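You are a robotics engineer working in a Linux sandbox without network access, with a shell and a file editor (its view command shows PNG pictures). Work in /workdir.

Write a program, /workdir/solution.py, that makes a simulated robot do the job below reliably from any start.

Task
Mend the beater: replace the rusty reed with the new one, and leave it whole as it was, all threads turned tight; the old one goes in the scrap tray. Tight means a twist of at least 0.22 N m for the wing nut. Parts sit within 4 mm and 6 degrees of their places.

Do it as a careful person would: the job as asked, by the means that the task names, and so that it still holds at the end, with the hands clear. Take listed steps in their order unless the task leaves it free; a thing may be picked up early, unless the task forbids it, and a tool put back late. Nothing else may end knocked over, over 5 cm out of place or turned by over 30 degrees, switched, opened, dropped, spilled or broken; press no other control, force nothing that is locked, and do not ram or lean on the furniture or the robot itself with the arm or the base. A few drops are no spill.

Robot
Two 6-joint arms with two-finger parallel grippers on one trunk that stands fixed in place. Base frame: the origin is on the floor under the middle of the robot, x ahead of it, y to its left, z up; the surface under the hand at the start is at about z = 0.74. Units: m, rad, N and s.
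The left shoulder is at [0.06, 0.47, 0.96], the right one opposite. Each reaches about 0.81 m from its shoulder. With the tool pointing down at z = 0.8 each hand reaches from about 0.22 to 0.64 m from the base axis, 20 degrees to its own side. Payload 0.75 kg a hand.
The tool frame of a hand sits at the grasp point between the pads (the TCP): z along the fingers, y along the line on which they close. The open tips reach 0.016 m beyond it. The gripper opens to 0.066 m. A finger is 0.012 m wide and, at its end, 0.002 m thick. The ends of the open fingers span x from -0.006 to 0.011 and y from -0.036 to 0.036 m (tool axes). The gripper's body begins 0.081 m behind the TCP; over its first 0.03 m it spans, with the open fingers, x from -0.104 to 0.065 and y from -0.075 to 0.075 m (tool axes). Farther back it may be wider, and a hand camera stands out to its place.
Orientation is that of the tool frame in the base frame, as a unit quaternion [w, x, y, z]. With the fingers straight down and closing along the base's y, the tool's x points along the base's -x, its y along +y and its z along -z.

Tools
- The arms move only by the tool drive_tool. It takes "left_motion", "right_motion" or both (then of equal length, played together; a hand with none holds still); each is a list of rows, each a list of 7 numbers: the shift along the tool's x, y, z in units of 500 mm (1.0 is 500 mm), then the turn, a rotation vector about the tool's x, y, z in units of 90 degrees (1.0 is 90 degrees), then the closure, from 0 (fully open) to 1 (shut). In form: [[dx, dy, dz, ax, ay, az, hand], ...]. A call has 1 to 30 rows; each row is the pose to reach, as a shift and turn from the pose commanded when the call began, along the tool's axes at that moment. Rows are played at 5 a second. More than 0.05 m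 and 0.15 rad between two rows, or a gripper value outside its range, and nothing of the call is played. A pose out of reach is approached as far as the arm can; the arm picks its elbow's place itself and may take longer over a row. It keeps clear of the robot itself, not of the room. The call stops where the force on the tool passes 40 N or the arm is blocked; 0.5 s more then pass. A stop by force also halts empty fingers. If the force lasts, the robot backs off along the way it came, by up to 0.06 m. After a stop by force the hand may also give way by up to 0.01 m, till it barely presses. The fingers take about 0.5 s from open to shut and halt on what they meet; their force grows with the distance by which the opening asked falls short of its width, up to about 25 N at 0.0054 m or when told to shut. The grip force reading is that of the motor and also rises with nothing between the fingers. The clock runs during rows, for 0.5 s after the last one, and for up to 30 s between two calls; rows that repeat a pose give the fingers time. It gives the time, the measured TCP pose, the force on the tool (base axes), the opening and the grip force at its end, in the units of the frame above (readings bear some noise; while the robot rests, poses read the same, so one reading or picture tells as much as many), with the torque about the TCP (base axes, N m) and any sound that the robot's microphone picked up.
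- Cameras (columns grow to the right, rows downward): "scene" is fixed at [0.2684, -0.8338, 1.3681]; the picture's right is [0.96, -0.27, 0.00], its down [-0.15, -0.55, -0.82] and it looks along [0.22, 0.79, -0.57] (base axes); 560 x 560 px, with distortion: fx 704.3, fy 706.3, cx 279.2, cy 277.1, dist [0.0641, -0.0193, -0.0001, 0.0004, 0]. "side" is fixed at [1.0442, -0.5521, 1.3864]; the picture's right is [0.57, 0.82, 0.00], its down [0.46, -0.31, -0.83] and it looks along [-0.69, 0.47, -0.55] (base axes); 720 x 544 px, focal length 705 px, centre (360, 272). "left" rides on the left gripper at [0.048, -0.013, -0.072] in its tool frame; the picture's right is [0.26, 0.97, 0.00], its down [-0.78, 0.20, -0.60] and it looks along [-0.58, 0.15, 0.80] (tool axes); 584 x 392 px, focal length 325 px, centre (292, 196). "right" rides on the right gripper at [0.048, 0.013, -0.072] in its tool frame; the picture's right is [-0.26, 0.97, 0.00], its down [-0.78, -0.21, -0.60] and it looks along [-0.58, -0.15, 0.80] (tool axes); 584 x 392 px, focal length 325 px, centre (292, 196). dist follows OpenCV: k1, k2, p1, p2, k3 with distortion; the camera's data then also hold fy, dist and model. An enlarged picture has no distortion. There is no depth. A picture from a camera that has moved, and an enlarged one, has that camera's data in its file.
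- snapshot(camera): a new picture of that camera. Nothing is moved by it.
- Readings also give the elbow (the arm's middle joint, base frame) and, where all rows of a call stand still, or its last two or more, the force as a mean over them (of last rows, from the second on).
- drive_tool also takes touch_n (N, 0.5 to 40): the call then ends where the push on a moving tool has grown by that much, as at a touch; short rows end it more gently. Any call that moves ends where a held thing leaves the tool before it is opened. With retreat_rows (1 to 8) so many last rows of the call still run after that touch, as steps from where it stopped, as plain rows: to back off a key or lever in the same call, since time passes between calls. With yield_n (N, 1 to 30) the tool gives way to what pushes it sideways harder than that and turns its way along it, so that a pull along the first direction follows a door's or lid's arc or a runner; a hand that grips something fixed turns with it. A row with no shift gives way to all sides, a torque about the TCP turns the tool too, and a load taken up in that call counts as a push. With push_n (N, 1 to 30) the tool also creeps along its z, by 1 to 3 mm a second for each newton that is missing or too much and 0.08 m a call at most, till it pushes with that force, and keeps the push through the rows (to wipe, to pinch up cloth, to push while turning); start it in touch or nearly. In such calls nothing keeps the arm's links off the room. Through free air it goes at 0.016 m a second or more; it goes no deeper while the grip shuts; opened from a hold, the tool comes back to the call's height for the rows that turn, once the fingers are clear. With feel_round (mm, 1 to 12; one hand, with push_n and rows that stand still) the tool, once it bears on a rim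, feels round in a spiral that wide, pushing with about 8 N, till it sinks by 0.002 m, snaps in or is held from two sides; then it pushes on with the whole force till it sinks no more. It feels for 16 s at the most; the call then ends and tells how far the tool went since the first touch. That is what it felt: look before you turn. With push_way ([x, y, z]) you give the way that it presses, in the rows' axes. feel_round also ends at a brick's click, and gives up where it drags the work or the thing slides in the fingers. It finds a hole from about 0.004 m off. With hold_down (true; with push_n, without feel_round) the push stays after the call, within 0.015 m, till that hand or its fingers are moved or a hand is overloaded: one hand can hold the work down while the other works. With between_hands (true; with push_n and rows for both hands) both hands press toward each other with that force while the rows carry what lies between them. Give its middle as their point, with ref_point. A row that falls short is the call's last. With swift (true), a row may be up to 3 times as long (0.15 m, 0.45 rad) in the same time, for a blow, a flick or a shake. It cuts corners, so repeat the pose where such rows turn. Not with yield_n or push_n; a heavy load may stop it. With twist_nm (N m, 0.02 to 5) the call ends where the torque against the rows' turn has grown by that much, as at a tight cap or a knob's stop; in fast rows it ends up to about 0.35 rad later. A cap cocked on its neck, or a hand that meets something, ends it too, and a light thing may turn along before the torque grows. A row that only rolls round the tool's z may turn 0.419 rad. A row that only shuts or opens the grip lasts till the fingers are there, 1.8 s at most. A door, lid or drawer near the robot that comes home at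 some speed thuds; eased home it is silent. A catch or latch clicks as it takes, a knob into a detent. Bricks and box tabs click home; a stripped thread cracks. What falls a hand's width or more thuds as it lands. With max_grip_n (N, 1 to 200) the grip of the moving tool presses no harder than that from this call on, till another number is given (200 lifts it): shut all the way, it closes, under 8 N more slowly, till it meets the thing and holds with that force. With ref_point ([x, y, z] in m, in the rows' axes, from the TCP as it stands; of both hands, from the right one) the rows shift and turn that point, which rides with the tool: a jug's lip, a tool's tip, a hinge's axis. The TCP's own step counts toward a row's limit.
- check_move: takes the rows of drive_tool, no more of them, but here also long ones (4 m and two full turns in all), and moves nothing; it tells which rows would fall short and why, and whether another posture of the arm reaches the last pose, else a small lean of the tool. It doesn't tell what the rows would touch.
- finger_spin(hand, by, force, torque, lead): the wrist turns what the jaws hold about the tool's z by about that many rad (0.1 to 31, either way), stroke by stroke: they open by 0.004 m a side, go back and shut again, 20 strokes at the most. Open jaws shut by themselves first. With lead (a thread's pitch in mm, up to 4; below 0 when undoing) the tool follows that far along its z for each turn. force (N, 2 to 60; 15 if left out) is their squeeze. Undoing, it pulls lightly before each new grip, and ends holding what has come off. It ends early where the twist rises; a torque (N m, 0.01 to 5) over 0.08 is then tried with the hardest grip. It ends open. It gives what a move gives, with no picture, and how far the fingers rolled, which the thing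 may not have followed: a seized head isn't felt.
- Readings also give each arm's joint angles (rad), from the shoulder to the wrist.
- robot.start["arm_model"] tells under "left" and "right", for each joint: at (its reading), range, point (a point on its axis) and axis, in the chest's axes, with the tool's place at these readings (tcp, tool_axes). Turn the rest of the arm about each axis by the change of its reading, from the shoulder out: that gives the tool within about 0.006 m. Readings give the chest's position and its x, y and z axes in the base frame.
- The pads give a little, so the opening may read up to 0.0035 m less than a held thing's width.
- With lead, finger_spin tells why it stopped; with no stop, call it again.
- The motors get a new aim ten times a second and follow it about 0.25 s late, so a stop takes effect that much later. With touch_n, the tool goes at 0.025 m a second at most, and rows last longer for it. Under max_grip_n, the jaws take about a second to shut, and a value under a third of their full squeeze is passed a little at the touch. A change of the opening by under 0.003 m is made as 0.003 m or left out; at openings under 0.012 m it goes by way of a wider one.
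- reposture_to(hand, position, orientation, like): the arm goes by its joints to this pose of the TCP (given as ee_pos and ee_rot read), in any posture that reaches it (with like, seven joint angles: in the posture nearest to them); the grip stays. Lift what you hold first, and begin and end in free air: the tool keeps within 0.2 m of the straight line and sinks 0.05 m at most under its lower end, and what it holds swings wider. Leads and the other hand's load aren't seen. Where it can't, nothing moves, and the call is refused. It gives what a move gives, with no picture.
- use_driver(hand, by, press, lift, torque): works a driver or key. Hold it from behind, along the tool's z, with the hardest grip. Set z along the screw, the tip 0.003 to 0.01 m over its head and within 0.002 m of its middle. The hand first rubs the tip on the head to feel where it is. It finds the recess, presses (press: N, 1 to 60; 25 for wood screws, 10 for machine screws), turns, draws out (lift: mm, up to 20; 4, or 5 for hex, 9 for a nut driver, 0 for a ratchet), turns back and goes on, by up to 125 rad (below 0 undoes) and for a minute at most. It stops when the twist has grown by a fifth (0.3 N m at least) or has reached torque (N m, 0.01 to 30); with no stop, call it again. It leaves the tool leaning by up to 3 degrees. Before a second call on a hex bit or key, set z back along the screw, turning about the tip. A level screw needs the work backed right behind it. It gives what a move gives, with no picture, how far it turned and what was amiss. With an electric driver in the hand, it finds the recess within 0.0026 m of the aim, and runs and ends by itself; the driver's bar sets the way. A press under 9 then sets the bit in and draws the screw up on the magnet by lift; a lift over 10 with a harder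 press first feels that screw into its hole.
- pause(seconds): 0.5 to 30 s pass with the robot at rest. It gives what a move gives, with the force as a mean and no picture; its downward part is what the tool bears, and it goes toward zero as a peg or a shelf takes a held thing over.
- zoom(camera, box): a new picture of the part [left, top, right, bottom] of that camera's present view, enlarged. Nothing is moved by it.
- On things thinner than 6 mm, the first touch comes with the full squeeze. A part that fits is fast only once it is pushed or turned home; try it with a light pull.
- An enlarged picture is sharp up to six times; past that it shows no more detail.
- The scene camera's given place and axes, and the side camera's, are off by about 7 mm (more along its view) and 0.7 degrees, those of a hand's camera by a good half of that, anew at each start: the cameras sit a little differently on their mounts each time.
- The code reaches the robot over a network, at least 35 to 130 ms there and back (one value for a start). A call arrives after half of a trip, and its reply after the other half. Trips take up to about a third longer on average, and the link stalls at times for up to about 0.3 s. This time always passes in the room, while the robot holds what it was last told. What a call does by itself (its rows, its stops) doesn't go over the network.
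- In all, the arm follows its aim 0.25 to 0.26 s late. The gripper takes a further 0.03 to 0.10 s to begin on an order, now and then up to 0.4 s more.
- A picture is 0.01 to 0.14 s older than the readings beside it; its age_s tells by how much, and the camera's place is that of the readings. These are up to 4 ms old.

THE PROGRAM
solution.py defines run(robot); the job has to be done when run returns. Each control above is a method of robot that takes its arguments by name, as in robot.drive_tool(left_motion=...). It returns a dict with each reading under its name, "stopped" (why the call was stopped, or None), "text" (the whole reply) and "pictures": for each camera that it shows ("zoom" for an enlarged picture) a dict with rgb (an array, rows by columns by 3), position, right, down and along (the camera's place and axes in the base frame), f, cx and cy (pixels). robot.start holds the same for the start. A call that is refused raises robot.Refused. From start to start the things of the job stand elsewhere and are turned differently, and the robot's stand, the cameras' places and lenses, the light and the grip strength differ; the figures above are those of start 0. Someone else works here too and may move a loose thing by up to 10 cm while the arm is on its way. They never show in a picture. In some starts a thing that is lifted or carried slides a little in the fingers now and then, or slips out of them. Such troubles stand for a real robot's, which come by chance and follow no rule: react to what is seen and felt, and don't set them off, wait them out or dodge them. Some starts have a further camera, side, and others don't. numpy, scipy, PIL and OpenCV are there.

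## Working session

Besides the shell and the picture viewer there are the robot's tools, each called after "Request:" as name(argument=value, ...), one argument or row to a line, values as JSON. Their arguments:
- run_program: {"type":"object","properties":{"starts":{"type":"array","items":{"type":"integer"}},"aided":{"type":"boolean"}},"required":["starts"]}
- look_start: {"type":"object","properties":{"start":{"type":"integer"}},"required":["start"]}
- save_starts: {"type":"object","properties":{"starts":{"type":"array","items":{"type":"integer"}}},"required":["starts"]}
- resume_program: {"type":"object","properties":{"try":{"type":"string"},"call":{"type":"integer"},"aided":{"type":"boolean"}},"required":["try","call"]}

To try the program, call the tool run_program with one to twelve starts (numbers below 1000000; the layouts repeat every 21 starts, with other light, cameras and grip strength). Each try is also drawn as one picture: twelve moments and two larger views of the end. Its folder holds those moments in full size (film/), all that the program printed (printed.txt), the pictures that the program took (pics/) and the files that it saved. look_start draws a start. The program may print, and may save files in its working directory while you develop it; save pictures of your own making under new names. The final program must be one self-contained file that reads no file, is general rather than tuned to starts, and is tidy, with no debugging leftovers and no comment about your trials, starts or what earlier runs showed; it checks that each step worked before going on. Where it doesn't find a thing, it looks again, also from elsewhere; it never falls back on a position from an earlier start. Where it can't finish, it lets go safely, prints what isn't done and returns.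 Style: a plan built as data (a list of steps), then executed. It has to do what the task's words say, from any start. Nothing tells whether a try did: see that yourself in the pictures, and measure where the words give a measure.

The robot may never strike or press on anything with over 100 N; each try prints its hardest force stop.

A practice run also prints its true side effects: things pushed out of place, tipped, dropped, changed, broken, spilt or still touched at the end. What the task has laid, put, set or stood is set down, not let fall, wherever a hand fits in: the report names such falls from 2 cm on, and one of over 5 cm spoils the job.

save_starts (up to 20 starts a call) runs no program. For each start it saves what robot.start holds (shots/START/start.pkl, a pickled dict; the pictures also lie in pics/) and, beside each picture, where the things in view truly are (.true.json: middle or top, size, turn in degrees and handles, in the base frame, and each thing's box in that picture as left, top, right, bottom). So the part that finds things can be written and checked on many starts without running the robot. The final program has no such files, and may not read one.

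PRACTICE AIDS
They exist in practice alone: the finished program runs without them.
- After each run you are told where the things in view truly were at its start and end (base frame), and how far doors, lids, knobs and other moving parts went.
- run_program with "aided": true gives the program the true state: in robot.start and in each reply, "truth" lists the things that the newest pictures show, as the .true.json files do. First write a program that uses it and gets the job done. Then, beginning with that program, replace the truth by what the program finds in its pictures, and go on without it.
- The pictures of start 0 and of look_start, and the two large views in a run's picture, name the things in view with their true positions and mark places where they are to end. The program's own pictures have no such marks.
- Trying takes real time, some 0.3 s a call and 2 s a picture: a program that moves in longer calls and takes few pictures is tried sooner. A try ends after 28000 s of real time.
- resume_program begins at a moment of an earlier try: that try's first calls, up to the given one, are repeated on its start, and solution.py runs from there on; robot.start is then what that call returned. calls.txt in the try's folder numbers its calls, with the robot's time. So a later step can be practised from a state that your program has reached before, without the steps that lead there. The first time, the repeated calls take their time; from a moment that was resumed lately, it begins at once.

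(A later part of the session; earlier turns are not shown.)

```bash
cd /workdir; cat src/i_job.py
```

```text
# ---------------------------------------------------------------- the job

INF = np.inf
PITCH = 0.001
SNUG, FIRM, ENOUGH, TIGHT = 0.13, 0.25, 0.29, 0.35      # N m as read, with up to 0.06 of the wrist's own friction
SLID = np.array([6 * MM, 0.3 * MM, 9 * MM, 0.4 * DEG, 6 * DEG, 0.5 * DEG])      # in the tool's axes
TIPPED = np.array([4 * MM, 0.7 * MM, 6 * MM, 2 * DEG, 10 * DEG, 3 * DEG])


class Job(Planner):
    """The steps. Each can be begun again after trouble, and goes on from what is then known."""

    def __init__(self, robot):
        super().__init__(robot)
        self.home, self.astray, self.origins, self.troubles = None, [], {}, 0

    # ---- looking

    def survey(self):
        for arm in self.arms:
            arm.synchronise()
        self.find(self.frame, flat(0.46, 0, TABLE_HEIGHT, 0), 0.4, self.calibrate)

    def calibrate(self, frame):
        """Learn from views of the beater how each arm and camera truly stand; gives whether it showed to both."""
        self.keep_out = [(NEIGHBOURS, pose(frame.pose[:3, 3]))]
        for arm in self.arms:
            shown = 0
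            self.rest(self.other(arm))
            for heading, slope, distance in ((-80, 35, 0.36), (-20, 40, 0.36), (-150, 25, 0.32), (90, 12, 0.32)):
                points = corners([frame, self.cap])[np.r_[:32, -8:0]]
                if self.go_to_look(arm, points, heading * DEG * arm.sign, slope * DEG, distance):
                    view = self.view(arm.camera)
                    self.see(view, arm.fingers)
                    if self.see_again(view, frame, MOVED, need=0.86):
                        self.mat.add(view)
                        shown += 1
            self.rest(arm)
            if shown < 2:
                self.keep_out = []
                return False
        view = self.view(self.scene)
        if self.see(view, self.group(frame)):
            self.mat.add(view)
        return True

    def locate(self, thing, aside):
        """Find a thing that stands beside the beater."""
        if not thing.found:
            self.find(thing, self.frame.pose @ flat(0, aside, 0, 90 * DEG), 0.3)

    def see_from_aside(self, arm, thing):
        """Have a hand look at a thing that the other's camera does not show; None if it cannot."""
        if not self.go_to_look(arm, corners(self.group(thing)), -50 * DEG * arm.sign, 40 * DEG, 0.3):
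            return None
        view = self.view(arm.camera)
        shown = self.see_again(view, thing, MOVED) if in_view(view, self.group(thing)) else None
        self.rest(arm)
        return shown

    def confirm(self, camera, thing, points=None):
        """Look at a thing that stands; it is trouble if it, or what bears it, has gone or been moved."""
        base = self.base_of(thing)
        was, view = base.pose, self.view(camera, points)
        shown = self.see_again(view, base, MOVED, need=0.6 if base.shape is NUT else 0.72)
        if thing.shape is NUT and base is self.frame and in_view(view, [thing]):
            base.loosen(doubts(1))                    # a nut tells best where its stud is
            if self.see_again(view, thing, doubts(0, 1.5, 0, 30)):
                shown = True
            elif shown and points is None:
                self.miss(thing)
        elif thing not in self.group(base):
            self.see(view, [thing])
        if not shown:
            hidden = not in_view(view, self.group(base))
            shown = self.see_from_aside(self.other(camera.parent), base)
            if not (hidden if shown is None else shown):
                self.miss(base)
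        if norm(gap(was, base.pose) * (1, 1, 1, 0.1, 0.1, 0.1)) > 0.012:
            raise Trouble(f"the {base.name} has been moved")

    def miss(self, thing):
        self.astray.append(thing)
        raise Trouble(f"the {thing.name} is not where it was")

    def see_load(self, arm, view):
        """See how the load lies in the hand; the fingers' opening changes where it slides between them."""
        doubt = TIPPED if arm.load.shape is NUT else SLID
        if abs(arm.width - arm.held_width) > 0.0007:
            arm.load.loosen(0.6 * doubt, FINGER_TIP)
            arm.held_width = arm.width
        return self.see_again(view, arm.load, doubt, FINGER_TIP)

    def is_askew(self, part):
        """Whether a part is held the wrong way up; or a nut by its hub, tipped or ridden up between the fingers."""
        if part.parent not in self.arms:
            return False
        if part.shape is not NUT:
            return not is_from_top(part.parent.grasp)
        return tilt_of(DOWN @ part.value) > 8 * DEG or part.value[2, 3] < 0.012 or part.parent.grasp.width < WING_SPAN

    # ---- taking and leaving

    def reach_for(self, arm, thing, grasp):
        """Bring the open hand round a thing, looking on the way."""
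        self.rest(self.other(arm))
        self.travel(arm, arm.backed(thing.pose @ grasp.tool, 0.08))
        arm.grasp, arm.opening = grasp, grasp.opening
        self.confirm(arm.camera, thing)
        self.check(arm, arm.line(arm.backed(thing.pose @ grasp.tool, 0.024), speed=0.07))
        self.confirm(arm.camera, thing)
        self.check(arm, arm.line(thing.pose @ grasp.tool, speed=0.03))
        self.confirm(arm.camera, thing)
        self.check(arm, arm.settle(thing.pose @ grasp.tool, [FINGER_TIP], 1.3, 1.6, 1.5, 5))

    def shut_on(self, arm, thing):
        """Grip a thing and take it over."""
        width = arm.grasp.width
        arm.grip(max(width - 0.012, 0), 4)
        if not -0.007 < arm.width - width < 0.002:
            raise Trouble(f"the {arm.name} hand did not get hold of the {thing.name}")
        if thing.parent not in self.arms:
            self.origins[thing] = thing.parent, thing.value
        thing.hang_on(arm)
        thing.loosen(np.r_[0.3 * MM, 1 * MM, 0.3 * MM, 0.7 * DEG, 0.7 * DEG, 0.7 * DEG], FINGER_TIP)
        arm.load, arm.held_width = thing, arm.width

    def lift_out(self, arm, thing, grasp):
        """Take a thing out of its seat or off the mat, and see how it lies in the hand."""
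        base = self.base_of(thing)
        self.reach_for(arm, thing, grasp)
        way = [thing.pose] + self.ways_out(thing, levelled(thing.pose, 2 * STUD_SPAN))
        self.shut_on(arm, thing)
        self.raise_load(arm, way, base)

    def raise_load(self, arm, way, base):
        thing = arm.load
        self.check(arm, arm.line(*[place @ inv(way[0]) @ arm.pose for place in way[1:]], speed=0.03))
        thing.loosen(doubts(0.7, 0.7, 1.5, 1.5), FINGER_TIP)
        if thing.shape is not NUT:                    # the fingers hold a flat thing square, midway between them
            normal = max(np.r_[thing.value[:3, :3].T, -thing.value[:3, :3].T], key=lambda axis: axis[1])
            square = nudged(thing.value, np.r_[0, 0, 0, np.cross(normal, Y)])
            square[1, 3] -= at(square, thing.shape[0].corners)[:, 1].mean()
            thing.pin(square, np.array([INF, 0.8 * MM, INF, 0.8 * DEG, INF, 0.8 * DEG]))
        view = self.view(arm.camera)
        self.see_load(arm, view)
        if base is not thing:
            base.loosen(doubts(1, yaw=0.4))
            if not self.see(view, self.group(base)) and thing.shape is NUT:
                self.confirm(arm.camera, base)

    def let_go(self, arm, parent):
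        """Stop pressing and open the hand; the thing then stands level on the table or in the frame."""
        thing, arm.load = arm.load, None
        arm.drive([arm.joints - arm.offset] * 4, [arm.opening] + [arm.grasp.opening] * 3)
        del self.origins[thing]
        thing.hang_on(parent)
        thing.loosen(doubts(1.5, 10, 5, 1.5))
        height = self.seat(thing)[2, 3] if parent is self.frame else 0
        thing.pin(flat(*thing.value[:2, 3], height, yaw_of(thing.value)), doubts(INF, 0, 0, INF))

    def withdraw(self, arm):
        self.check(arm, arm.line(arm.backed(arm.pose, 0.025), arm.backed(arm.pose, 0.06), speed=0.06))

    def lay(self, arm, place):
        """Set the load down on the mat."""
        thing = arm.load

        def tool(height):
            target = raised(place, height) @ inv(thing.value)
            return raised(target, max(place[2, 3] + height + 0.001 - at(target, FINGER_TIP)[2], 0))

        self.travel(arm, tool(0.03))
        self.see_load(arm, self.view(arm.camera))
        self.check(arm, arm.line(tool(0.006), speed=0.04))
        self.check(arm, arm.line(tool(-0.0015), speed=0.015, free=False))
        self.let_go(arm, self.table)
        self.withdraw(arm)
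        self.confirm(arm.camera, thing)

    def lay_aside(self, part):
        choice = self.spot(part)
        if choice is None:
            raise Trouble(f"there is no free place for the {part.name}")
        self.lay(choice[1], choice[3])

    def hand_over(self, part):
        """Pass a part that is held the wrong way up to the other hand, which takes it from its top."""
        giver, taker = part.parent, self.other(part.parent)
        self.rest(taker)
        meeting = self.meeting(part, giver, giver.grasp._replace(tool=inv(part.value)))
        if meeting is None:
            raise Trouble(f"the hands cannot turn the {part.name} over")
        self.travel(giver, meeting[0])
        self.see_load(giver, self.view(giver.camera))
        self.reach_for(taker, part, meeting[1])
        self.shut_on(taker, part)
        giver.load = None
        giver.grip(giver.grasp.opening, 3)
        self.check(giver, giver.line(giver.pose @ pose(-0.06 * Z), speed=0.05))
        self.rest(giver)
        self.see_load(taker, self.view(taker.camera))

    def rake(self, part):
        """Draw a part out from the beater's side, where no hand has the room to grasp it."""
        choice = self.raking(part)
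        if choice is None:
            raise Trouble(f"no hand can get at the {part.name}")
        _, arm, grasp, shift = choice
        self.reach_for(arm, part, grasp)
        pressed = raised(arm.pose, -0.003)
        self.check(arm, arm.line(pressed, pose(shift) @ pressed, speed=0.02, free=False))
        self.withdraw(arm)
        self.find(part, flat(*(part.pose[:2, 3] + shift[:2]), TABLE_HEIGHT, yaw_of(part.pose)), 0.25, self.examine)

    def take(self, part, plan):
        """Get a part into a hand in such a way that a plan for it works; gives the arm and where the part goes."""
        for _ in range(8):
            choice = None if self.is_askew(part) else plan(part)
            if part.parent not in self.arms:
                makeshifts = self.handling(part).makeshifts
                choice = choice or (makeshifts and self.choose(part, self.ways_out(part, part.pose), grasps=makeshifts))
                if choice:
                    self.lift_out(choice[1], part, choice[2])
                elif part is self.cap and part.parent is self.table:
                    self.rake(part)
                else:
                    break
            elif choice:
                return choice[1], choice[3]
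            elif part is self.cap and self.is_askew(part):
                self.hand_over(part)
            elif part is self.new_reed:
                break
            else:
                self.lay_aside(part)
        raise Trouble(f"no arm can take the {part.name} where it has to go")

    # ---- the beater as a whole

    def slide(self, place):
        """Take the beater by its cap and slide it over the mat to a place; it is too heavy to be lifted."""
        choice = self.slide_choice(place, least=-0.01)
        if choice is None:
            raise Trouble("there is no free way for the beater")
        _, arm, grasp, via = choice
        self.reach_for(arm, self.frame, grasp)
        self.home = self.frame.pose if self.home is None else self.home
        self.shut_on(arm, self.frame)
        tool, offset = inv(self.frame.value), arm.offset
        for stop in (via, via, place, place, place):      # a repeated move makes up for what the drag kept back
            arm.line(raised(stop @ tool, 0.0015), speed=0.03)
        arm.offset = offset
        arm.line(raised(arm.pose, gap(arm.pose, place @ tool)[2]), free=False)
        self.let_go(arm, self.table)
        self.frame.loosen(doubts(3, yaw=1.5))
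        self.withdraw(arm)
        self.confirm(arm.camera, self.frame)
        if norm(gap(self.frame.pose, place) * (1, 1, 0, 0, 0, 0.15)) > 0.025:
            raise Trouble("the beater did not get to its place")

    def fetch_beater(self):
        self.mat.add_under(self.frame)
        place = self.work_place()
        if place is not None:
            self.slide(place)

    def return_beater(self):
        if self.home is not None:
            self.slide(self.home)

    # ---- the nuts

    @staticmethod
    def turning_grasps(nut):
        """Grasps for turning a nut; low on its thread, the fingertips keep a little farther off the cap."""
        height = np.clip(THREAD_TOP - 0.001 - nut.value[2, 3], 0, 0.003)
        return [grasp._replace(tool=raised(grasp.tool, height)) for grasp in FOR_NUT.grasps]

    def reach_to_turn(self, nut, way):
        """Bring a hand round a nut on its stud so that the wrist can roll this way; gives the arm."""
        choice = self.choose(nut, self.ways_out(nut, raised(nut.pose, 0.004)))
        if choice is None:
            raise Trouble(f"no arm reaches the {nut.name}")
        arm = choice[1]
        grasp = min(self.turning_grasps(nut), key=lambda g: abs(way * arm.solve(nut.pose @ g.tool)[5] + 0.5))
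        self.reach_for(arm, nut, grasp)
        return arm

    def stroke(self, arm, nut, angle, pace=0.4, wait=3, **options):
        """Grip the nut and turn it; gives why the robot stopped, if it did."""
        start = arm.joints[5]
        stopped = arm.drive([arm.aim] * wait + arm.rolled(angle, pace), WING_SPAN - 0.009, **options)
        angle = arm.joints[5] - start
        height = max(nut.value[2, 3] - angle / (2 * np.pi) * PITCH, NUT_SEAT - 0.3 * PITCH)
        nut.value = raised(nut.value, height - nut.value[2, 3]) @ turned(-Z * angle)
        return stopped

    def half_turn(self, arm, nut, way, pace=0.4, **options):
        stopped = self.stroke(arm, nut, way * min(np.pi, 2.0 - way * arm.joints[5]), pace, **options)
        if arm.width < WING_SPAN - 0.006:
            raise Trouble(f"the fingers slipped off the {nut.name}")
        return stopped

    def wind_back(self, arm, way):
        """Open the hand and roll it back to the nut's other wings."""
        back = np.pi * (way * arm.joints[5] > np.pi - 2.8)
        self.check(arm, arm.drive([arm.aim] * 2 + arm.rolled(-way * back), NUT_OPENING))

    def recentre(self, arm, nut):
        """Look at the nut between the open fingers and set the hand on it again."""
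        self.frame.loosen(doubts(0.7, yaw=0.3))
        nut.loosen(doubts(0, 0.1, 0, 4))
        self.confirm(arm.camera, nut)
        tool = min((nut.pose @ grasp.tool for grasp in self.turning_grasps(nut)), key=lambda t: norm(gap(arm.pose, t)))
        self.check(arm, arm.settle(tool, [FINGER_TIP], 1.2, 1.5, 2, 4))

    def unscrew(self, side):
        nut = self.nuts[side]
        if nut.parent is self.frame:
            arm = self.reach_to_turn(nut, -1)
            for count in itertools.count(1):
                self.check(arm, self.half_turn(arm, nut, -1))
                if nut.value[2, 3] > THREAD_TOP + 0.7 * PITCH:
                    break
                self.wind_back(arm, -1)
                if count % 3 == 1:
                    self.recentre(arm, nut)
            way = self.ways_out(nut, nut.pose)
            self.shut_on(arm, nut)
            self.raise_load(arm, way, self.frame)
        if nut.parent in self.arms:
            self.lay_aside(nut)

    # ---- the cap and the reeds

    def remove_cap(self):
        if self.cap.parent is not self.table or not self.seat_for(self.cap):
            self.lay(*self.take(self.cap, self.spot))
        self.old_reed.loosen(doubts(0.7, 0, 0.7, 0.2))

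    def scrap_reed(self):
        reed = self.old_reed
        if reed.parent is self.tray:
            return
        for _ in range(2):
            choice = self.scrap_place()
            if choice is None:
                raise Trouble("no arm can take the rusty reed to the tray")
            _, arm, grasp, way, path = choice
            if reed.parent is not arm:
                self.lift_out(arm, reed, grasp)
        way, path = ([place @ inv(reed.value) for place in places] for places in (way, path))
        self.travel(arm, way[0])
        if any(self.share_in_tray(self.view(camera), "mat") > 0.08 for camera in (arm.camera, self.scene)):
            self.confirm(arm.camera, self.tray)
        self.check(arm, arm.line(way[1], speed=0.04))
        self.check(arm, arm.line(*way[2:], speed=0.015, free=False))
        arm.drive([arm.aim] * 6, np.linspace(0.018, FULL_OPENING, 6))
        arm.load = None
        reed.hang_on(self.tray)
        reed.found = False
        self.check(arm, arm.line(*path, speed=0.03, free=False))
        self.withdraw(arm)

    def inspect_tray(self):
        arm = self.nearest_arm(self.tray)
        heading = (-90, -45, -135, 0)[self.troubles % 4] * DEG * arm.sign
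        posted = self.go_to_look(arm, corners([self.tray]), heading, 20 * DEG, 0.3)
        if self.share_in_tray(self.view(arm.camera if posted else self.scene), "wood") < 0.2:
            raise Trouble("no rust shows in the tray")

    # ---- fitting

    def post_watcher(self, arm, seat, points):
        """The cameras that watch the load go to its seat: one from the side and, with the last word, its own hand's."""
        other, room = self.other(arm), arm.body(arm.solve(self.frame.pose @ seat @ inv(arm.load.value)))
        heading = yaw_of(self.frame.pose) - (35, 15, 50)[self.troubles % 3] * DEG * other.sign
        posted = self.go_to_look(other, points, heading, 60 * DEG, 0.24, room, 30)
        other.loosen(np.r_[np.zeros(6), 3 * SLACK, np.zeros(6)])
        return [other.camera if posted else self.scene, arm.camera]

    def window(self, camera, arm, thing, points):
        """What a watching camera is to enlarge."""
        if camera is arm.camera:
            return None
        return np.r_[points, corners([thing, self.frame] if thing is self.new_reed else [thing])]

    def watch(self, arm, cameras, points):
        """See how the load lies to the frame; either may have been nudged."""
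        thing = arm.load
        self.frame.loosen(doubts(0.5, yaw=0.2))
        thing.loosen(doubts(0.2, 0.3, 0.3, 0.3), FINGER_TIP)
        frame_shown = load_shown = False
        for camera in cameras:
            view = self.view(camera, self.window(camera, arm, thing, points))
            shown = self.see_again(view, self.frame, NUDGED, need=0.78)
            frame_shown |= shown
            load_shown |= (shown or camera is arm.camera) and self.see_load(arm, view)
        if not frame_shown:
            self.astray.append(self.frame)
        if not (frame_shown and load_shown):
            raise Trouble(f"the {(thing if frame_shown else self.frame).name} does not show")
        if self.is_askew(thing):
            raise Trouble(f"the {thing.name} sits askew in the fingers")

    def misfit(self, thing, goal, keys):
        """By how much a thing's key points miss their places at a goal on the frame."""
        return at(inv(self.frame.pose) @ thing.pose, keys) - at(goal, keys)

    def round_keys(self, place, keys):
        """Points a little above and below the key points of a part at a place on the frame."""
        return at(self.frame.pose @ place, np.concatenate([keys + Z * 0.025, keys - Z * 0.04]))

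    def align(self, arm, goal, keys, cameras, across, free):
        """Look and correct until the load's key points are within so many mm of a goal on the frame."""
        thing, points = arm.load, self.round_keys(goal, keys)
        for attempt in range(4):
            self.watch(arm, cameras, points)
            miss = self.misfit(thing, goal, keys) / MM
            if np.hypot(*miss.T[:2]).max() < across * (1.4 + 0.15 * attempt) and np.abs(miss[:, 2]).max() < 2:
                if attempt or not free:
                    break
            target, held = self.frame.pose @ goal @ inv(thing.value), at(thing.value, keys)
            if free:
                self.check(arm, arm.approach(target, held, 1.3 * across, 1.6))
            elif np.abs(miss).max() < (8 if attempt else 14):
                self.check(arm, arm.settle(target, held, across, 2.0, 1.5, 4))
            else:
                raise Trouble(f"the {thing.name} has caught on the frame")

    def enter(self, arm, seat, keys, cameras, entry, across, free):
        """Bring the load through an opening that begins so high above its seat and leaves so many mm to spare."""
        thing = arm.load

        def tool(goal):
            return self.frame.pose @ goal @ inv(thing.value)

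        for attempt in range(7):
            mouth = pose(turn(Z * 2.4 * attempt) @ X * 0.35 * MM * np.sqrt(max(attempt - 1, 0))) @ raised(seat, entry)
            self.check(arm, arm.line(tool(raised(mouth, 0.005)), speed=0.025))
            self.align(arm, raised(mouth, 0.003), keys, cameras, across, free)
            if free:
                self.check(arm, arm.approach(tool(mouth), at(thing.value, keys), across, 1.1, 6))
            depth = self.misfit(thing, mouth, keys)[:, 2].mean() + min(entry + 0.001, 0.007)
            self.check(arm, arm.line(raised(arm.pose, -depth), speed=0.012, free=False))
            self.watch(arm, cameras, self.round_keys(mouth, keys))
            if self.misfit(thing, mouth, keys)[:, 2].max() < -0.003:
                return
        raise Trouble(f"the {thing.name} does not go in")

    def fit(self, arm, seat, keys, entries):
        """Put the load into its seat through each of its entries, let go, and see that it sits there."""
        thing = arm.load
        self.travel(arm, self.ways_out(thing, self.frame.pose @ seat)[-1] @ inv(thing.value))
        points = self.round_keys(raised(seat, entries[0][0]), keys)
        cameras = self.post_watcher(arm, seat, points)
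        thing.loosen(0.4 * SLID, FINGER_TIP)
        self.watch(arm, cameras, points)
        way = self.ways_out(thing, self.frame.pose @ seat)[1:]
        self.check(arm, arm.line(*[place @ inv(thing.value) for place in reversed(way)], speed=0.04))
        for number, (entry, across) in enumerate(entries):
            self.enter(arm, seat, keys, cameras, entry, across, number == 0)
        self.check(arm, arm.line(self.frame.pose @ raised(seat, -0.001) @ inv(thing.value), speed=0.02, free=False))
        self.let_go(arm, self.frame)
        self.withdraw(arm)
        thing.loosen(doubts(0.5, 3, 1.5, 0.3))
        for camera in cameras:
            self.confirm(camera, thing, self.window(camera, arm, thing, self.round_keys(seat, keys)))
        if not self.is_seated(thing):
            raise Trouble(f"the {thing.name} does not sit in its place")

    def is_seated(self, part):
        """Whether a part is in its place on the frame; a nut, anywhere on its thread."""
        if part.parent is not self.frame:
            return False
        if part.shape is NUT:
            step = gap(self.seat(part), part.value)
            return norm(step[:2]) < 0.003 and step[2] < 0.003
        ends = at(part.value, (0.114 * Y, -0.114 * Y)) - self.seat(part)[:3, 3]
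        return np.all(np.abs(ends[:, 0]) < 0.008) and np.all(np.abs(ends[:, 2]) < 0.003)

    def fit_reed(self):
        if not self.is_seated(self.new_reed):
            keys = np.array([0.114 * Y, -0.114 * Y])
            self.fit(*self.take(self.new_reed, self.seat_for), keys, [(0.081, 0.9), (0.0125, 1.6)])

    def fit_cap(self):
        if not self.is_seated(self.cap):
            self.fit(*self.take(self.cap, self.seat_for), np.array([STUD_SPAN * Y, -STUD_SPAN * Y]), [(0.036, 0.8)])

    def screw_on(self, side):
        nut = self.nuts[side]
        if not self.is_seated(nut):
            self.cap.loosen(doubts(0.8, 0.2, 0.1, 0.2))
            self.fit(*self.take(nut, self.seat_for), np.zeros((1, 3)), [(STUD_TOP - THREAD_TOP, 0.5)])
            nut.pin(flat(*self.seat(nut)[:3, 3], yaw_of(nut.value)), doubts(0.1, 0.1, 0.2, INF))
        arm = self.reach_to_turn(nut, 1)
        self.run_down(arm, nut)
        arm.grip(NUT_OPENING, 3)
        self.withdraw(arm)
        nut.loosen(doubts(0, 2, 0, 8))
        self.confirm(arm.camera, nut)
        if nut.value[2, 3] > NUT_SEAT + 0.0025:
            raise Trouble(f"the {nut.name} is not down on the cap")

    def run_down(self, arm, nut):
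        """Turn a nut down its thread and tighten it, until a fresh grip bears out that it is tight."""
        firm_grips = 0
        for count in range(1, 25):
            if firm_grips:
                arm.grip(WING_SPAN - 0.009, 3)
            bears = firm_grips or self.turn_on(arm, nut)
            goal = max(TIGHT - 0.02 * firm_grips, ENOUGH)
            twist = self.tighten(arm, nut, goal) if bears else 0
            if firm_grips and twist >= goal:
                return
            firm_grips = firm_grips + 1 if twist >= FIRM else 0
            self.wind_back(arm, 1)
            if bears or count % 3 == 1:
                self.recentre(arm, nut)
        raise Trouble(f"the {nut.name} does not get tight")

    def turn_on(self, arm, nut):
        """Give a nut half a turn, slowly where it is near the cap; gives whether it came to bear."""
        near = nut.value[2, 3] < NUT_SEAT + 1.2 * PITCH
        stopped = self.half_turn(arm, nut, 1, 0.125 if near else 0.4, twist_nm=SNUG if near else 1.5 * SNUG)
        return bool(stopped) or arm.twist > SNUG

    def tighten(self, arm, nut, goal):
        """Turn the nut on in small steps, so few that the pads do not creep off its wings; gives the twist reached."""
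        twists = [0.17]
        while twists[-1] < goal and len(twists) < 7 and sum(t >= FIRM for t in twists) < 3 and arm.joints[5] < 2.8:
            if self.stroke(arm, nut, 0.06, 0.03, wait=0) or arm.width < WING_SPAN - 0.006:
                raise Trouble(f"the fingers slipped off the {nut.name}")
            twists.append(min(arm.twist, twists[-1] + 0.09))          # a leap of the reading is not believed at once
        self.stroke(arm, nut, -0.04, wait=0)
        return max(twists)

    # ---- trouble

    def back_off(self, arm):
        """Take a hand up and away from whatever it was at; a load that it has lost is to be looked for."""
        thing = arm.load
        if thing is self.frame:
            self.let_go(arm, self.table)
            self.astray.append(thing)
        elif thing and arm.width < arm.held_width - 0.004:
            arm.load = None
            thing.hang_on(self.table)
            self.mark_found(thing, False)
            self.astray.append(thing)
        if not arm.load:
            if arm.opening < arm.width + 0.001:
                arm.grip(min(max(arm.width + 0.025, 0.04), 0.056), 3)
            if arm.pose[2, 3] < TABLE_HEIGHT + 0.2:
                self.withdraw(arm)
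            return
        seat = self.frame.pose @ self.seat(thing)
        low = seat if norm(gap(thing.pose, seat)[:2]) < 0.02 else flat(*thing.pose[:2, 3], TABLE_HEIGHT + 0.01, 0)
        rise = self.ways_out(thing, low)[1][2, 3] - thing.pose[2, 3]
        if rise > 0:
            self.check(arm, arm.line(raised(arm.pose, rise), speed=0.03))

    def seek(self, thing):
        """Find what has gone astray: in the seat that it came from or was going to, or else on the table."""
        near, value = flat(*thing.pose[:2, 3], TABLE_HEIGHT, yaw_of(thing.pose)), inv(self.frame.pose) @ thing.pose
        seats = [self.origins.get(thing, (thing.parent, thing.value))]
        if thing in self.origins and seats[0][0] is not self.frame:       # it has slipped on its way to the frame
            seats += [(self.frame, self.seat(thing))] * (norm(gap(value, self.seat(thing))[:2]) < 0.06)
        for parent, value in seats:
            if parent is not self.table:
                thing.place(value, doubts(), parent)
                if self.examine(thing):
                    return
        if thing is self.cap:
            self.find(thing, near, 0.25, self.examine)
        else:
            self.find(thing, near)

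    def recover(self):
        """Get the hands clear, and find what is not where it was."""
        self.troubles += 1
        for arm in self.arms:
            self.back_off(arm)
        while self.astray:
            thing = self.astray[0]
            if thing.parent not in self.arms:
                self.seek(thing)
            self.astray = [other for other in self.astray if other is not thing]

    def put_down(self, arm):
        """Leave the work: what the hand holds is laid aside or, where that cannot be, lowered till it bears."""
        with contextlib.suppress(Trouble):
            self.back_off(arm)
            if arm.load:
                self.lay_aside(arm.load)
        if arm.load:
            arm.line(raised(arm.pose, self.table.pose[2, 3] - corners([arm.load])[:, 2].min()), free=False, touch_n=12)
            self.let_go(arm, self.table)
            self.withdraw(arm)
        self.rest(arm)
```

```bash
cd /workdir; cat src/a_geom.py src/b_shapes.py src/c_belief.py src/z_run.py
```

```text
import collections
import contextlib
import functools
import itertools

import cv2
import numpy as np
from scipy.linalg import block_diag
from scipy.spatial import ConvexHull
from scipy.spatial.transform import Rotation

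MM = 1e-3
DEG = np.pi / 180
X, Y, Z = np.eye(3)


class Trouble(Exception):
    """A step did not work."""


# ---------------------------------------------------------------- poses

def turn(vector):
    return cv2.Rodrigues(np.array(vector, float))[0]


def turn_of(matrix):
    return Rotation.from_matrix(matrix[:3, :3]).as_rotvec()


def pose(place=(0, 0, 0), axes=None):
    result = np.eye(4)
    result[:3, 3] = place
    if axes is not None:
        result[:3, :3] = axes
    return result


def turned(vector):
    return pose(axes=turn(vector))


def flat(x, y, z, yaw):
    return pose((x, y, z), turn(Z * yaw))


def inv(p):
    return pose(-p[:3, :3].T @ p[:3, 3], p[:3, :3].T)


def at(p, points):
    return np.asarray(points, float) @ p[:3, :3].T + p[:3, 3]


def nudged(p, step):
    """The pose shifted by step[:3] and turned about its own origin by step[3:] (outer axes)."""
    return pose(p[:3, 3] + step[:3], turn(step[3:]) @ p[:3, :3])


def gap(a, b):
    """The step that takes pose a to pose b."""
    return np.r_[b[:3, 3] - a[:3, 3], turn_of(b[:3, :3] @ a[:3, :3].T)]


def raised(p, height):
    return pose(Z * height) @ p


def yaw_of(p):
    return np.arctan2(-p[0, 1], p[1, 1])


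def tilt_of(p):
    return np.arccos(np.clip(p[2, 2], -1, 1))


def levelled(p, length):
    """The pose of something long, with its lower end brought up to its higher one."""
    along = p[:3, 1]
    return nudged(p, np.r_[Z * abs(along[2]) * length / 2, np.cross(along, unit(along * (1, 1, 0)))])


def norm(v):
    return float(np.linalg.norm(v))


def unit(v):
    return v / np.maximum(np.linalg.norm(v, axis=-1, keepdims=True), 1e-12)


def doubts(across=0.0, up=0.0, tilt=0.0, yaw=0.0):
    """Standard deviations of a pose, from mm and degrees."""
    return np.array([across * MM, across * MM, up * MM, tilt * DEG, tilt * DEG, yaw * DEG])


# ---------------------------------------------------------------- shapes

class Part:
    """A convex piece: its planes, dots along its edges and, if it has a colour to be known by, those edges."""

    def __init__(self, corners, colour=None, rounding=0.0):
        self.corners = np.asarray(corners, float) * MM
        self.colour, self.rounding = colour, rounding * MM
        hull = ConvexHull(self.corners)
        self.planes = np.unique(hull.equations.round(6), axis=0)
        edges = []
        for i, others in enumerate(hull.neighbors):
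            for j in others:
                n1, n2 = hull.equations[i, :3], hull.equations[j, :3]
                if i < j and n1 @ n2 < 0.999:
                    a, b = set(hull.simplices[i]) & set(hull.simplices[j])
                    edges.append([self.corners[a], self.corners[b], n1, n2])
        self.edges = np.reshape(edges if colour else [], (-1, 4, 3))
        dots = np.concatenate([np.linspace(a, b, min(int(norm(b - a) / 0.018), 20) + 2) for a, b, _, _ in edges])
        self.dots = dots[np.unique((dots / 0.004).round(), axis=0, return_index=True)[1]]


class Solids:
    """Shapes at their poses, gathered to measure the room round them."""

    def __init__(self, solids):
        parts = [(part, where, back) for shape, where in solids for back in [inv(where)] for part in shape]
        self.planes = np.concatenate([part.planes @ back for part, _, back in parts])
        self.firsts = np.cumsum([0] + [len(part.planes) for part, _, _ in parts[:-1]])
        self.dots = np.concatenate([at(where, part.dots) for part, where, _ in parts])
        self.low, self.high = self.dots.min(axis=0) - 0.04, self.dots.max(axis=0) + 0.04

    def distance(self, points):
        heights = self.planes[:, :3] @ points.T + self.planes[:, 3:]
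        return np.maximum.reduceat(heights, self.firsts).min(initial=0.04)

    def room(self, other):
        """At least so far apart are the two; below zero they overlap."""
        return min(a.distance(b.dots[np.all((b.dots > a.low) & (b.dots < a.high), axis=1)])
                   for a, b in ((self, other), (other, self)))


def box(xs, ys, zs, colour=None, rounding=0.0):
    """A box from its spans in mm; a single number stands for plus and minus that much."""
    spans = [(-s, s) if np.isscalar(s) else s for s in (xs, ys, zs)]
    return Part(list(itertools.product(*spans)), colour, rounding)


def rod(y, *rings):
    """A round piece of metal, from the radius and the height of each of its rings."""
    angles = np.linspace(0, 2 * np.pi, 20, endpoint=False)
    return Part([(radius * np.cos(a), y + radius * np.sin(a), z) for a in angles for radius, z in rings], "metal")


def bar(low, high, colour):
    """One of a reed's two long bars, with its chamfers."""
    outline = [(6, low + 2), (6, high - 2), (4, high), (4, low)]
    return Part([(s * x, y, z) for x, z in outline for s in (-1, 1) for y in (-114, 114)], colour)


def reed_shape(colour):
    return [bar(0, 14, colour), bar(76, 90, colour), box(2, 112, (14, 76))]


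def wing(side):
    outline = [(6, 3), (11.7, 3), (20, 11.5), (20, 18.1), (17.3, 20.9), (12.1, 20.9), (6, 11.7)]
    return Part([(x, side * y, z) for y, z in outline for x in (-1.9, 1.9)], "metal", 0.4)


def tumbled(roll):
    """The cap's pose on the table when it has rolled about its length by so many degrees."""
    height = 0.012 * abs(np.cos(roll * DEG)) + 0.017 * abs(np.sin(roll * DEG))
    return pose(Z * height, turn(Y * roll * DEG)) @ pose(-0.012 * Z)


def leaflet(foot, ys):
    return Part([(foot + x, y, z) for x, z in ((0, 0), (195, 275), (350, 275), (350, 0)) for y in ys])


def finger(side):
    """A finger in the tool's frame, with the hand shut."""
    def blade(*sections):
        return [(x, side * y, z) for xs, ys, z in sections for x in xs for y in ys]
    tip, middle = ((-1.4, 8.6), (-0.4, 1.1), 15.4), ((-15.2, 16.4), (3.2, 18.9), -25)
    return [Part(blade(tip, middle), "dark"), Part(blade(middle, ((-24, 26), (3, 27), -42), ((-24, 26), (3, 27), -70)))]


# The things of the job have their origin under their middle, y along their length and z up.
FRAME = [box(45, 150.2, (0, 16.3), "wood", 1.8),
         box(17, 116, (16, 42.5), "wood", 0.6),
         box(17, (116, 142), (16, 111), "wood", 0.8),
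         box(17, (-142, -116), (16, 111), "wood", 0.8),
         *(rod(y, (3, 111), (3, 145.3), (2.1, 147)) for y in (129, -129))]
CAP = [box(17, 146, (0, 24), "wood", 0.5)]
NUT = [rod(0, (7.3, 0), (7.3, 11)), wing(1), wing(-1)]
BLOCK = [box(28, 70, (0, 10), "wood", 1), box(18.5, 70, (10, 28), "wood", 0.6)]
TRAY = [box(62.5, 135, (0, 25), "grey", 1)]

PALM = [box(25, 76, (-100, -72)), box(45, 38, (-215, -81)), box((-105, 66), 26, (-150, -81)),
        box((30, 68), 34, (-100, -62))]
LINKS = {1: [box((-35, 85), 45, (0, 335))], 2: [box(35, 40, (-30, 325))]}

# Room that the arms leave alone, from the table's top: the table and the robot's own stand, and,
# from where the beater is found, the leaflets that lean back behind it and the other work beyond the tray.
FURNITURE = [box((100, 1200), 1000, (-100, 0)), box((-250, 175), 620, (0, 97)), box((-250, -70), 70, (0, 800))]
NEIGHBOURS = [leaflet(105, (-400, 175)), leaflet(180, (175, 900)),
              box((-100, 300), (437, 900), (0, 140)), box((-260, 300), (415, 900), (0, 25))]


# ---------------------------------------------------------------- what is known, and how well

class Belief:
    """One Gaussian over the errors of all poses: arms, cameras and things."""

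    def __init__(self):
        self.things, self.cov = [], np.zeros((0, 0))

    def add(self, thing, doubt):
        thing.slot = slice(len(self.cov), len(self.cov) + len(doubt))
        self.cov = block_diag(self.cov, np.diag(np.square(doubt)))
        self.things.append(thing)

    def state(self):
        return [thing.value for thing in self.things], self.cov.copy()

    def restore(self, state, step=None):
        """Go back to an earlier state, and on from it by a step."""
        for thing, value in zip(self.things, state[0]):
            thing.value = value if step is None else thing.stepped(value, step[thing.slot])
        self.cov = state[1].copy()

    def measure(self, rates, change, doubt):
        """Take in that what changes with the errors at these rates has to change by so much."""
        gain = self.cov @ rates.T @ np.linalg.inv(rates @ self.cov @ rates.T + np.diag(np.square(doubt) + 1e-14))
        self.restore((self.state()[0], self.cov - gain @ rates @ self.cov), gain @ change)


class Thing:
    """A shape at an uncertain pose (its value) on the parent that carries it."""

    def __init__(self, belief, name, shape=(), parent=None, value=np.eye(4), doubt=np.zeros(6)):
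        self.belief, self.name, self.shape, self.parent, self.value = belief, name, shape, parent, value
        self.found = True
        belief.add(self, doubt)

    stepped = staticmethod(nudged)

    @property
    def pose(self):
        return self.parent.pose @ self.value if self.parent else self.value

    def own_rates(self):
        axes = self.parent.pose[:3, :3] if self.parent else np.eye(3)
        return np.block([[axes, np.cross(self.pose[:3, 3], axes.T).T], [0 * axes, axes]])

    def rates(self):
        """How it shifts (taken at the base's origin) and turns with each error."""
        rates = self.parent.rates() if self.parent else np.zeros((6, len(self.belief.cov)))
        rates[:, self.slot] = self.own_rates()
        return rates

    def rates_from(self, other):
        """The same as seen from another thing, with the shift taken at its own origin."""
        rates = self.rates() - other.rates()
        rates[:3] -= np.cross(self.pose[:3, 3], rates[3:].T).T
        return rates

    def spread_from(self, other):
        rates = self.rates_from(other)
        return np.sqrt(np.abs(np.diag(rates @ self.belief.cov @ rates.T)))

    def hang_on(self, parent):
        """From now on it rides with this parent."""
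        rates, value = self.rates(), inv(parent.pose) @ self.pose
        self.parent, self.value = parent, value
        change = np.eye(len(self.belief.cov))
        change[self.slot] = np.linalg.solve(self.own_rates(), rates - parent.rates())
        self.belief.cov = change @ self.belief.cov @ change.T

    def loosen(self, doubt, pivot=None, own_axes=False):
        """It may have shifted and turned by so much, about its origin or a point of its parent."""
        root = np.kron(np.eye(2), self.value[:3, :3]) * doubt if own_axes else np.diag(doubt)
        if pivot is not None:
            root[:3] += np.cross(root[3:].T, self.value[:3, 3] - pivot).T
        self.belief.cov[self.slot, self.slot] += root @ root.T

    def place(self, value, doubt, parent=None):
        """Forget where it was: it is now at this pose on its parent."""
        self.parent, self.value = parent or self.parent, value
        self.belief.cov[self.slot] = self.belief.cov[:, self.slot] = 0
        self.loosen(doubt)

    def pin(self, value, doubt):
        """Take it as measured that it is at this pose on its parent; inf leaves a direction open."""
        known = np.isfinite(doubt)
        self.belief.measure(np.eye(len(self.belief.cov))[self.slot][known], gap(self.value, value)[known], doubt[known])

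    def solids(self):
        return [(self.shape, self.pose)] if self.shape and self.found else []

    def rides_on(self, other):
        return self is other or bool(self.parent and self.parent.rides_on(other))


# What a step is for, what does it, and whether the later steps depend on it.
Step = collections.namedtuple("Step", "words action vital", defaults=[True])
PLAN = [Step("find the beater", Job.survey),
        Step("find the new reed", lambda job: job.locate(job.block, -0.22)),
        Step("find the scrap tray", lambda job: job.locate(job.tray, 0.27)),
        Step("bring the beater within reach", Job.fetch_beater),
        Step("take off the right nut", lambda job: job.unscrew("right")),
        Step("take off the left nut", lambda job: job.unscrew("left")),
        Step("take off the cap", Job.remove_cap),
        Step("lay the rusty reed in the tray", Job.scrap_reed),
        Step("see the rusty reed lie in the tray", Job.inspect_tray, vital=False),
        Step("set the new reed in the frame", Job.fit_reed),
        Step("put the cap back", Job.fit_cap),
        Step("screw the right nut on tight", lambda job: job.screw_on("right")),
        Step("screw the left nut on tight", lambda job: job.screw_on("left")),
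        Step("put the beater back in its place", Job.return_beater),
        Step("take the hands clear", Job.clear_hands)]
TRIES = 5


def carry_out(robot, job, step):
    """Try a step until it has worked; gives whether it did."""
    for attempt in range(TRIES):
        try:
            if attempt:
                job.recover()
            step.action(job)
            return True
        except (Trouble, robot.Refused) as trouble:
            print(f"Trying to {step.words}: {trouble}.")
    return False


def run(robot):
    job, undone = Job(robot), list(PLAN)
    for step in PLAN:
        if carry_out(robot, job, step):
            undone.remove(step)
        elif step.vital:
            for arm in job.arms:
                with contextlib.suppress(Trouble, robot.Refused):
                    job.put_down(arm)
            break
    print("Not done: " + "; ".join(step.words for step in undone) + "." if undone else "The beater is mended.")
```

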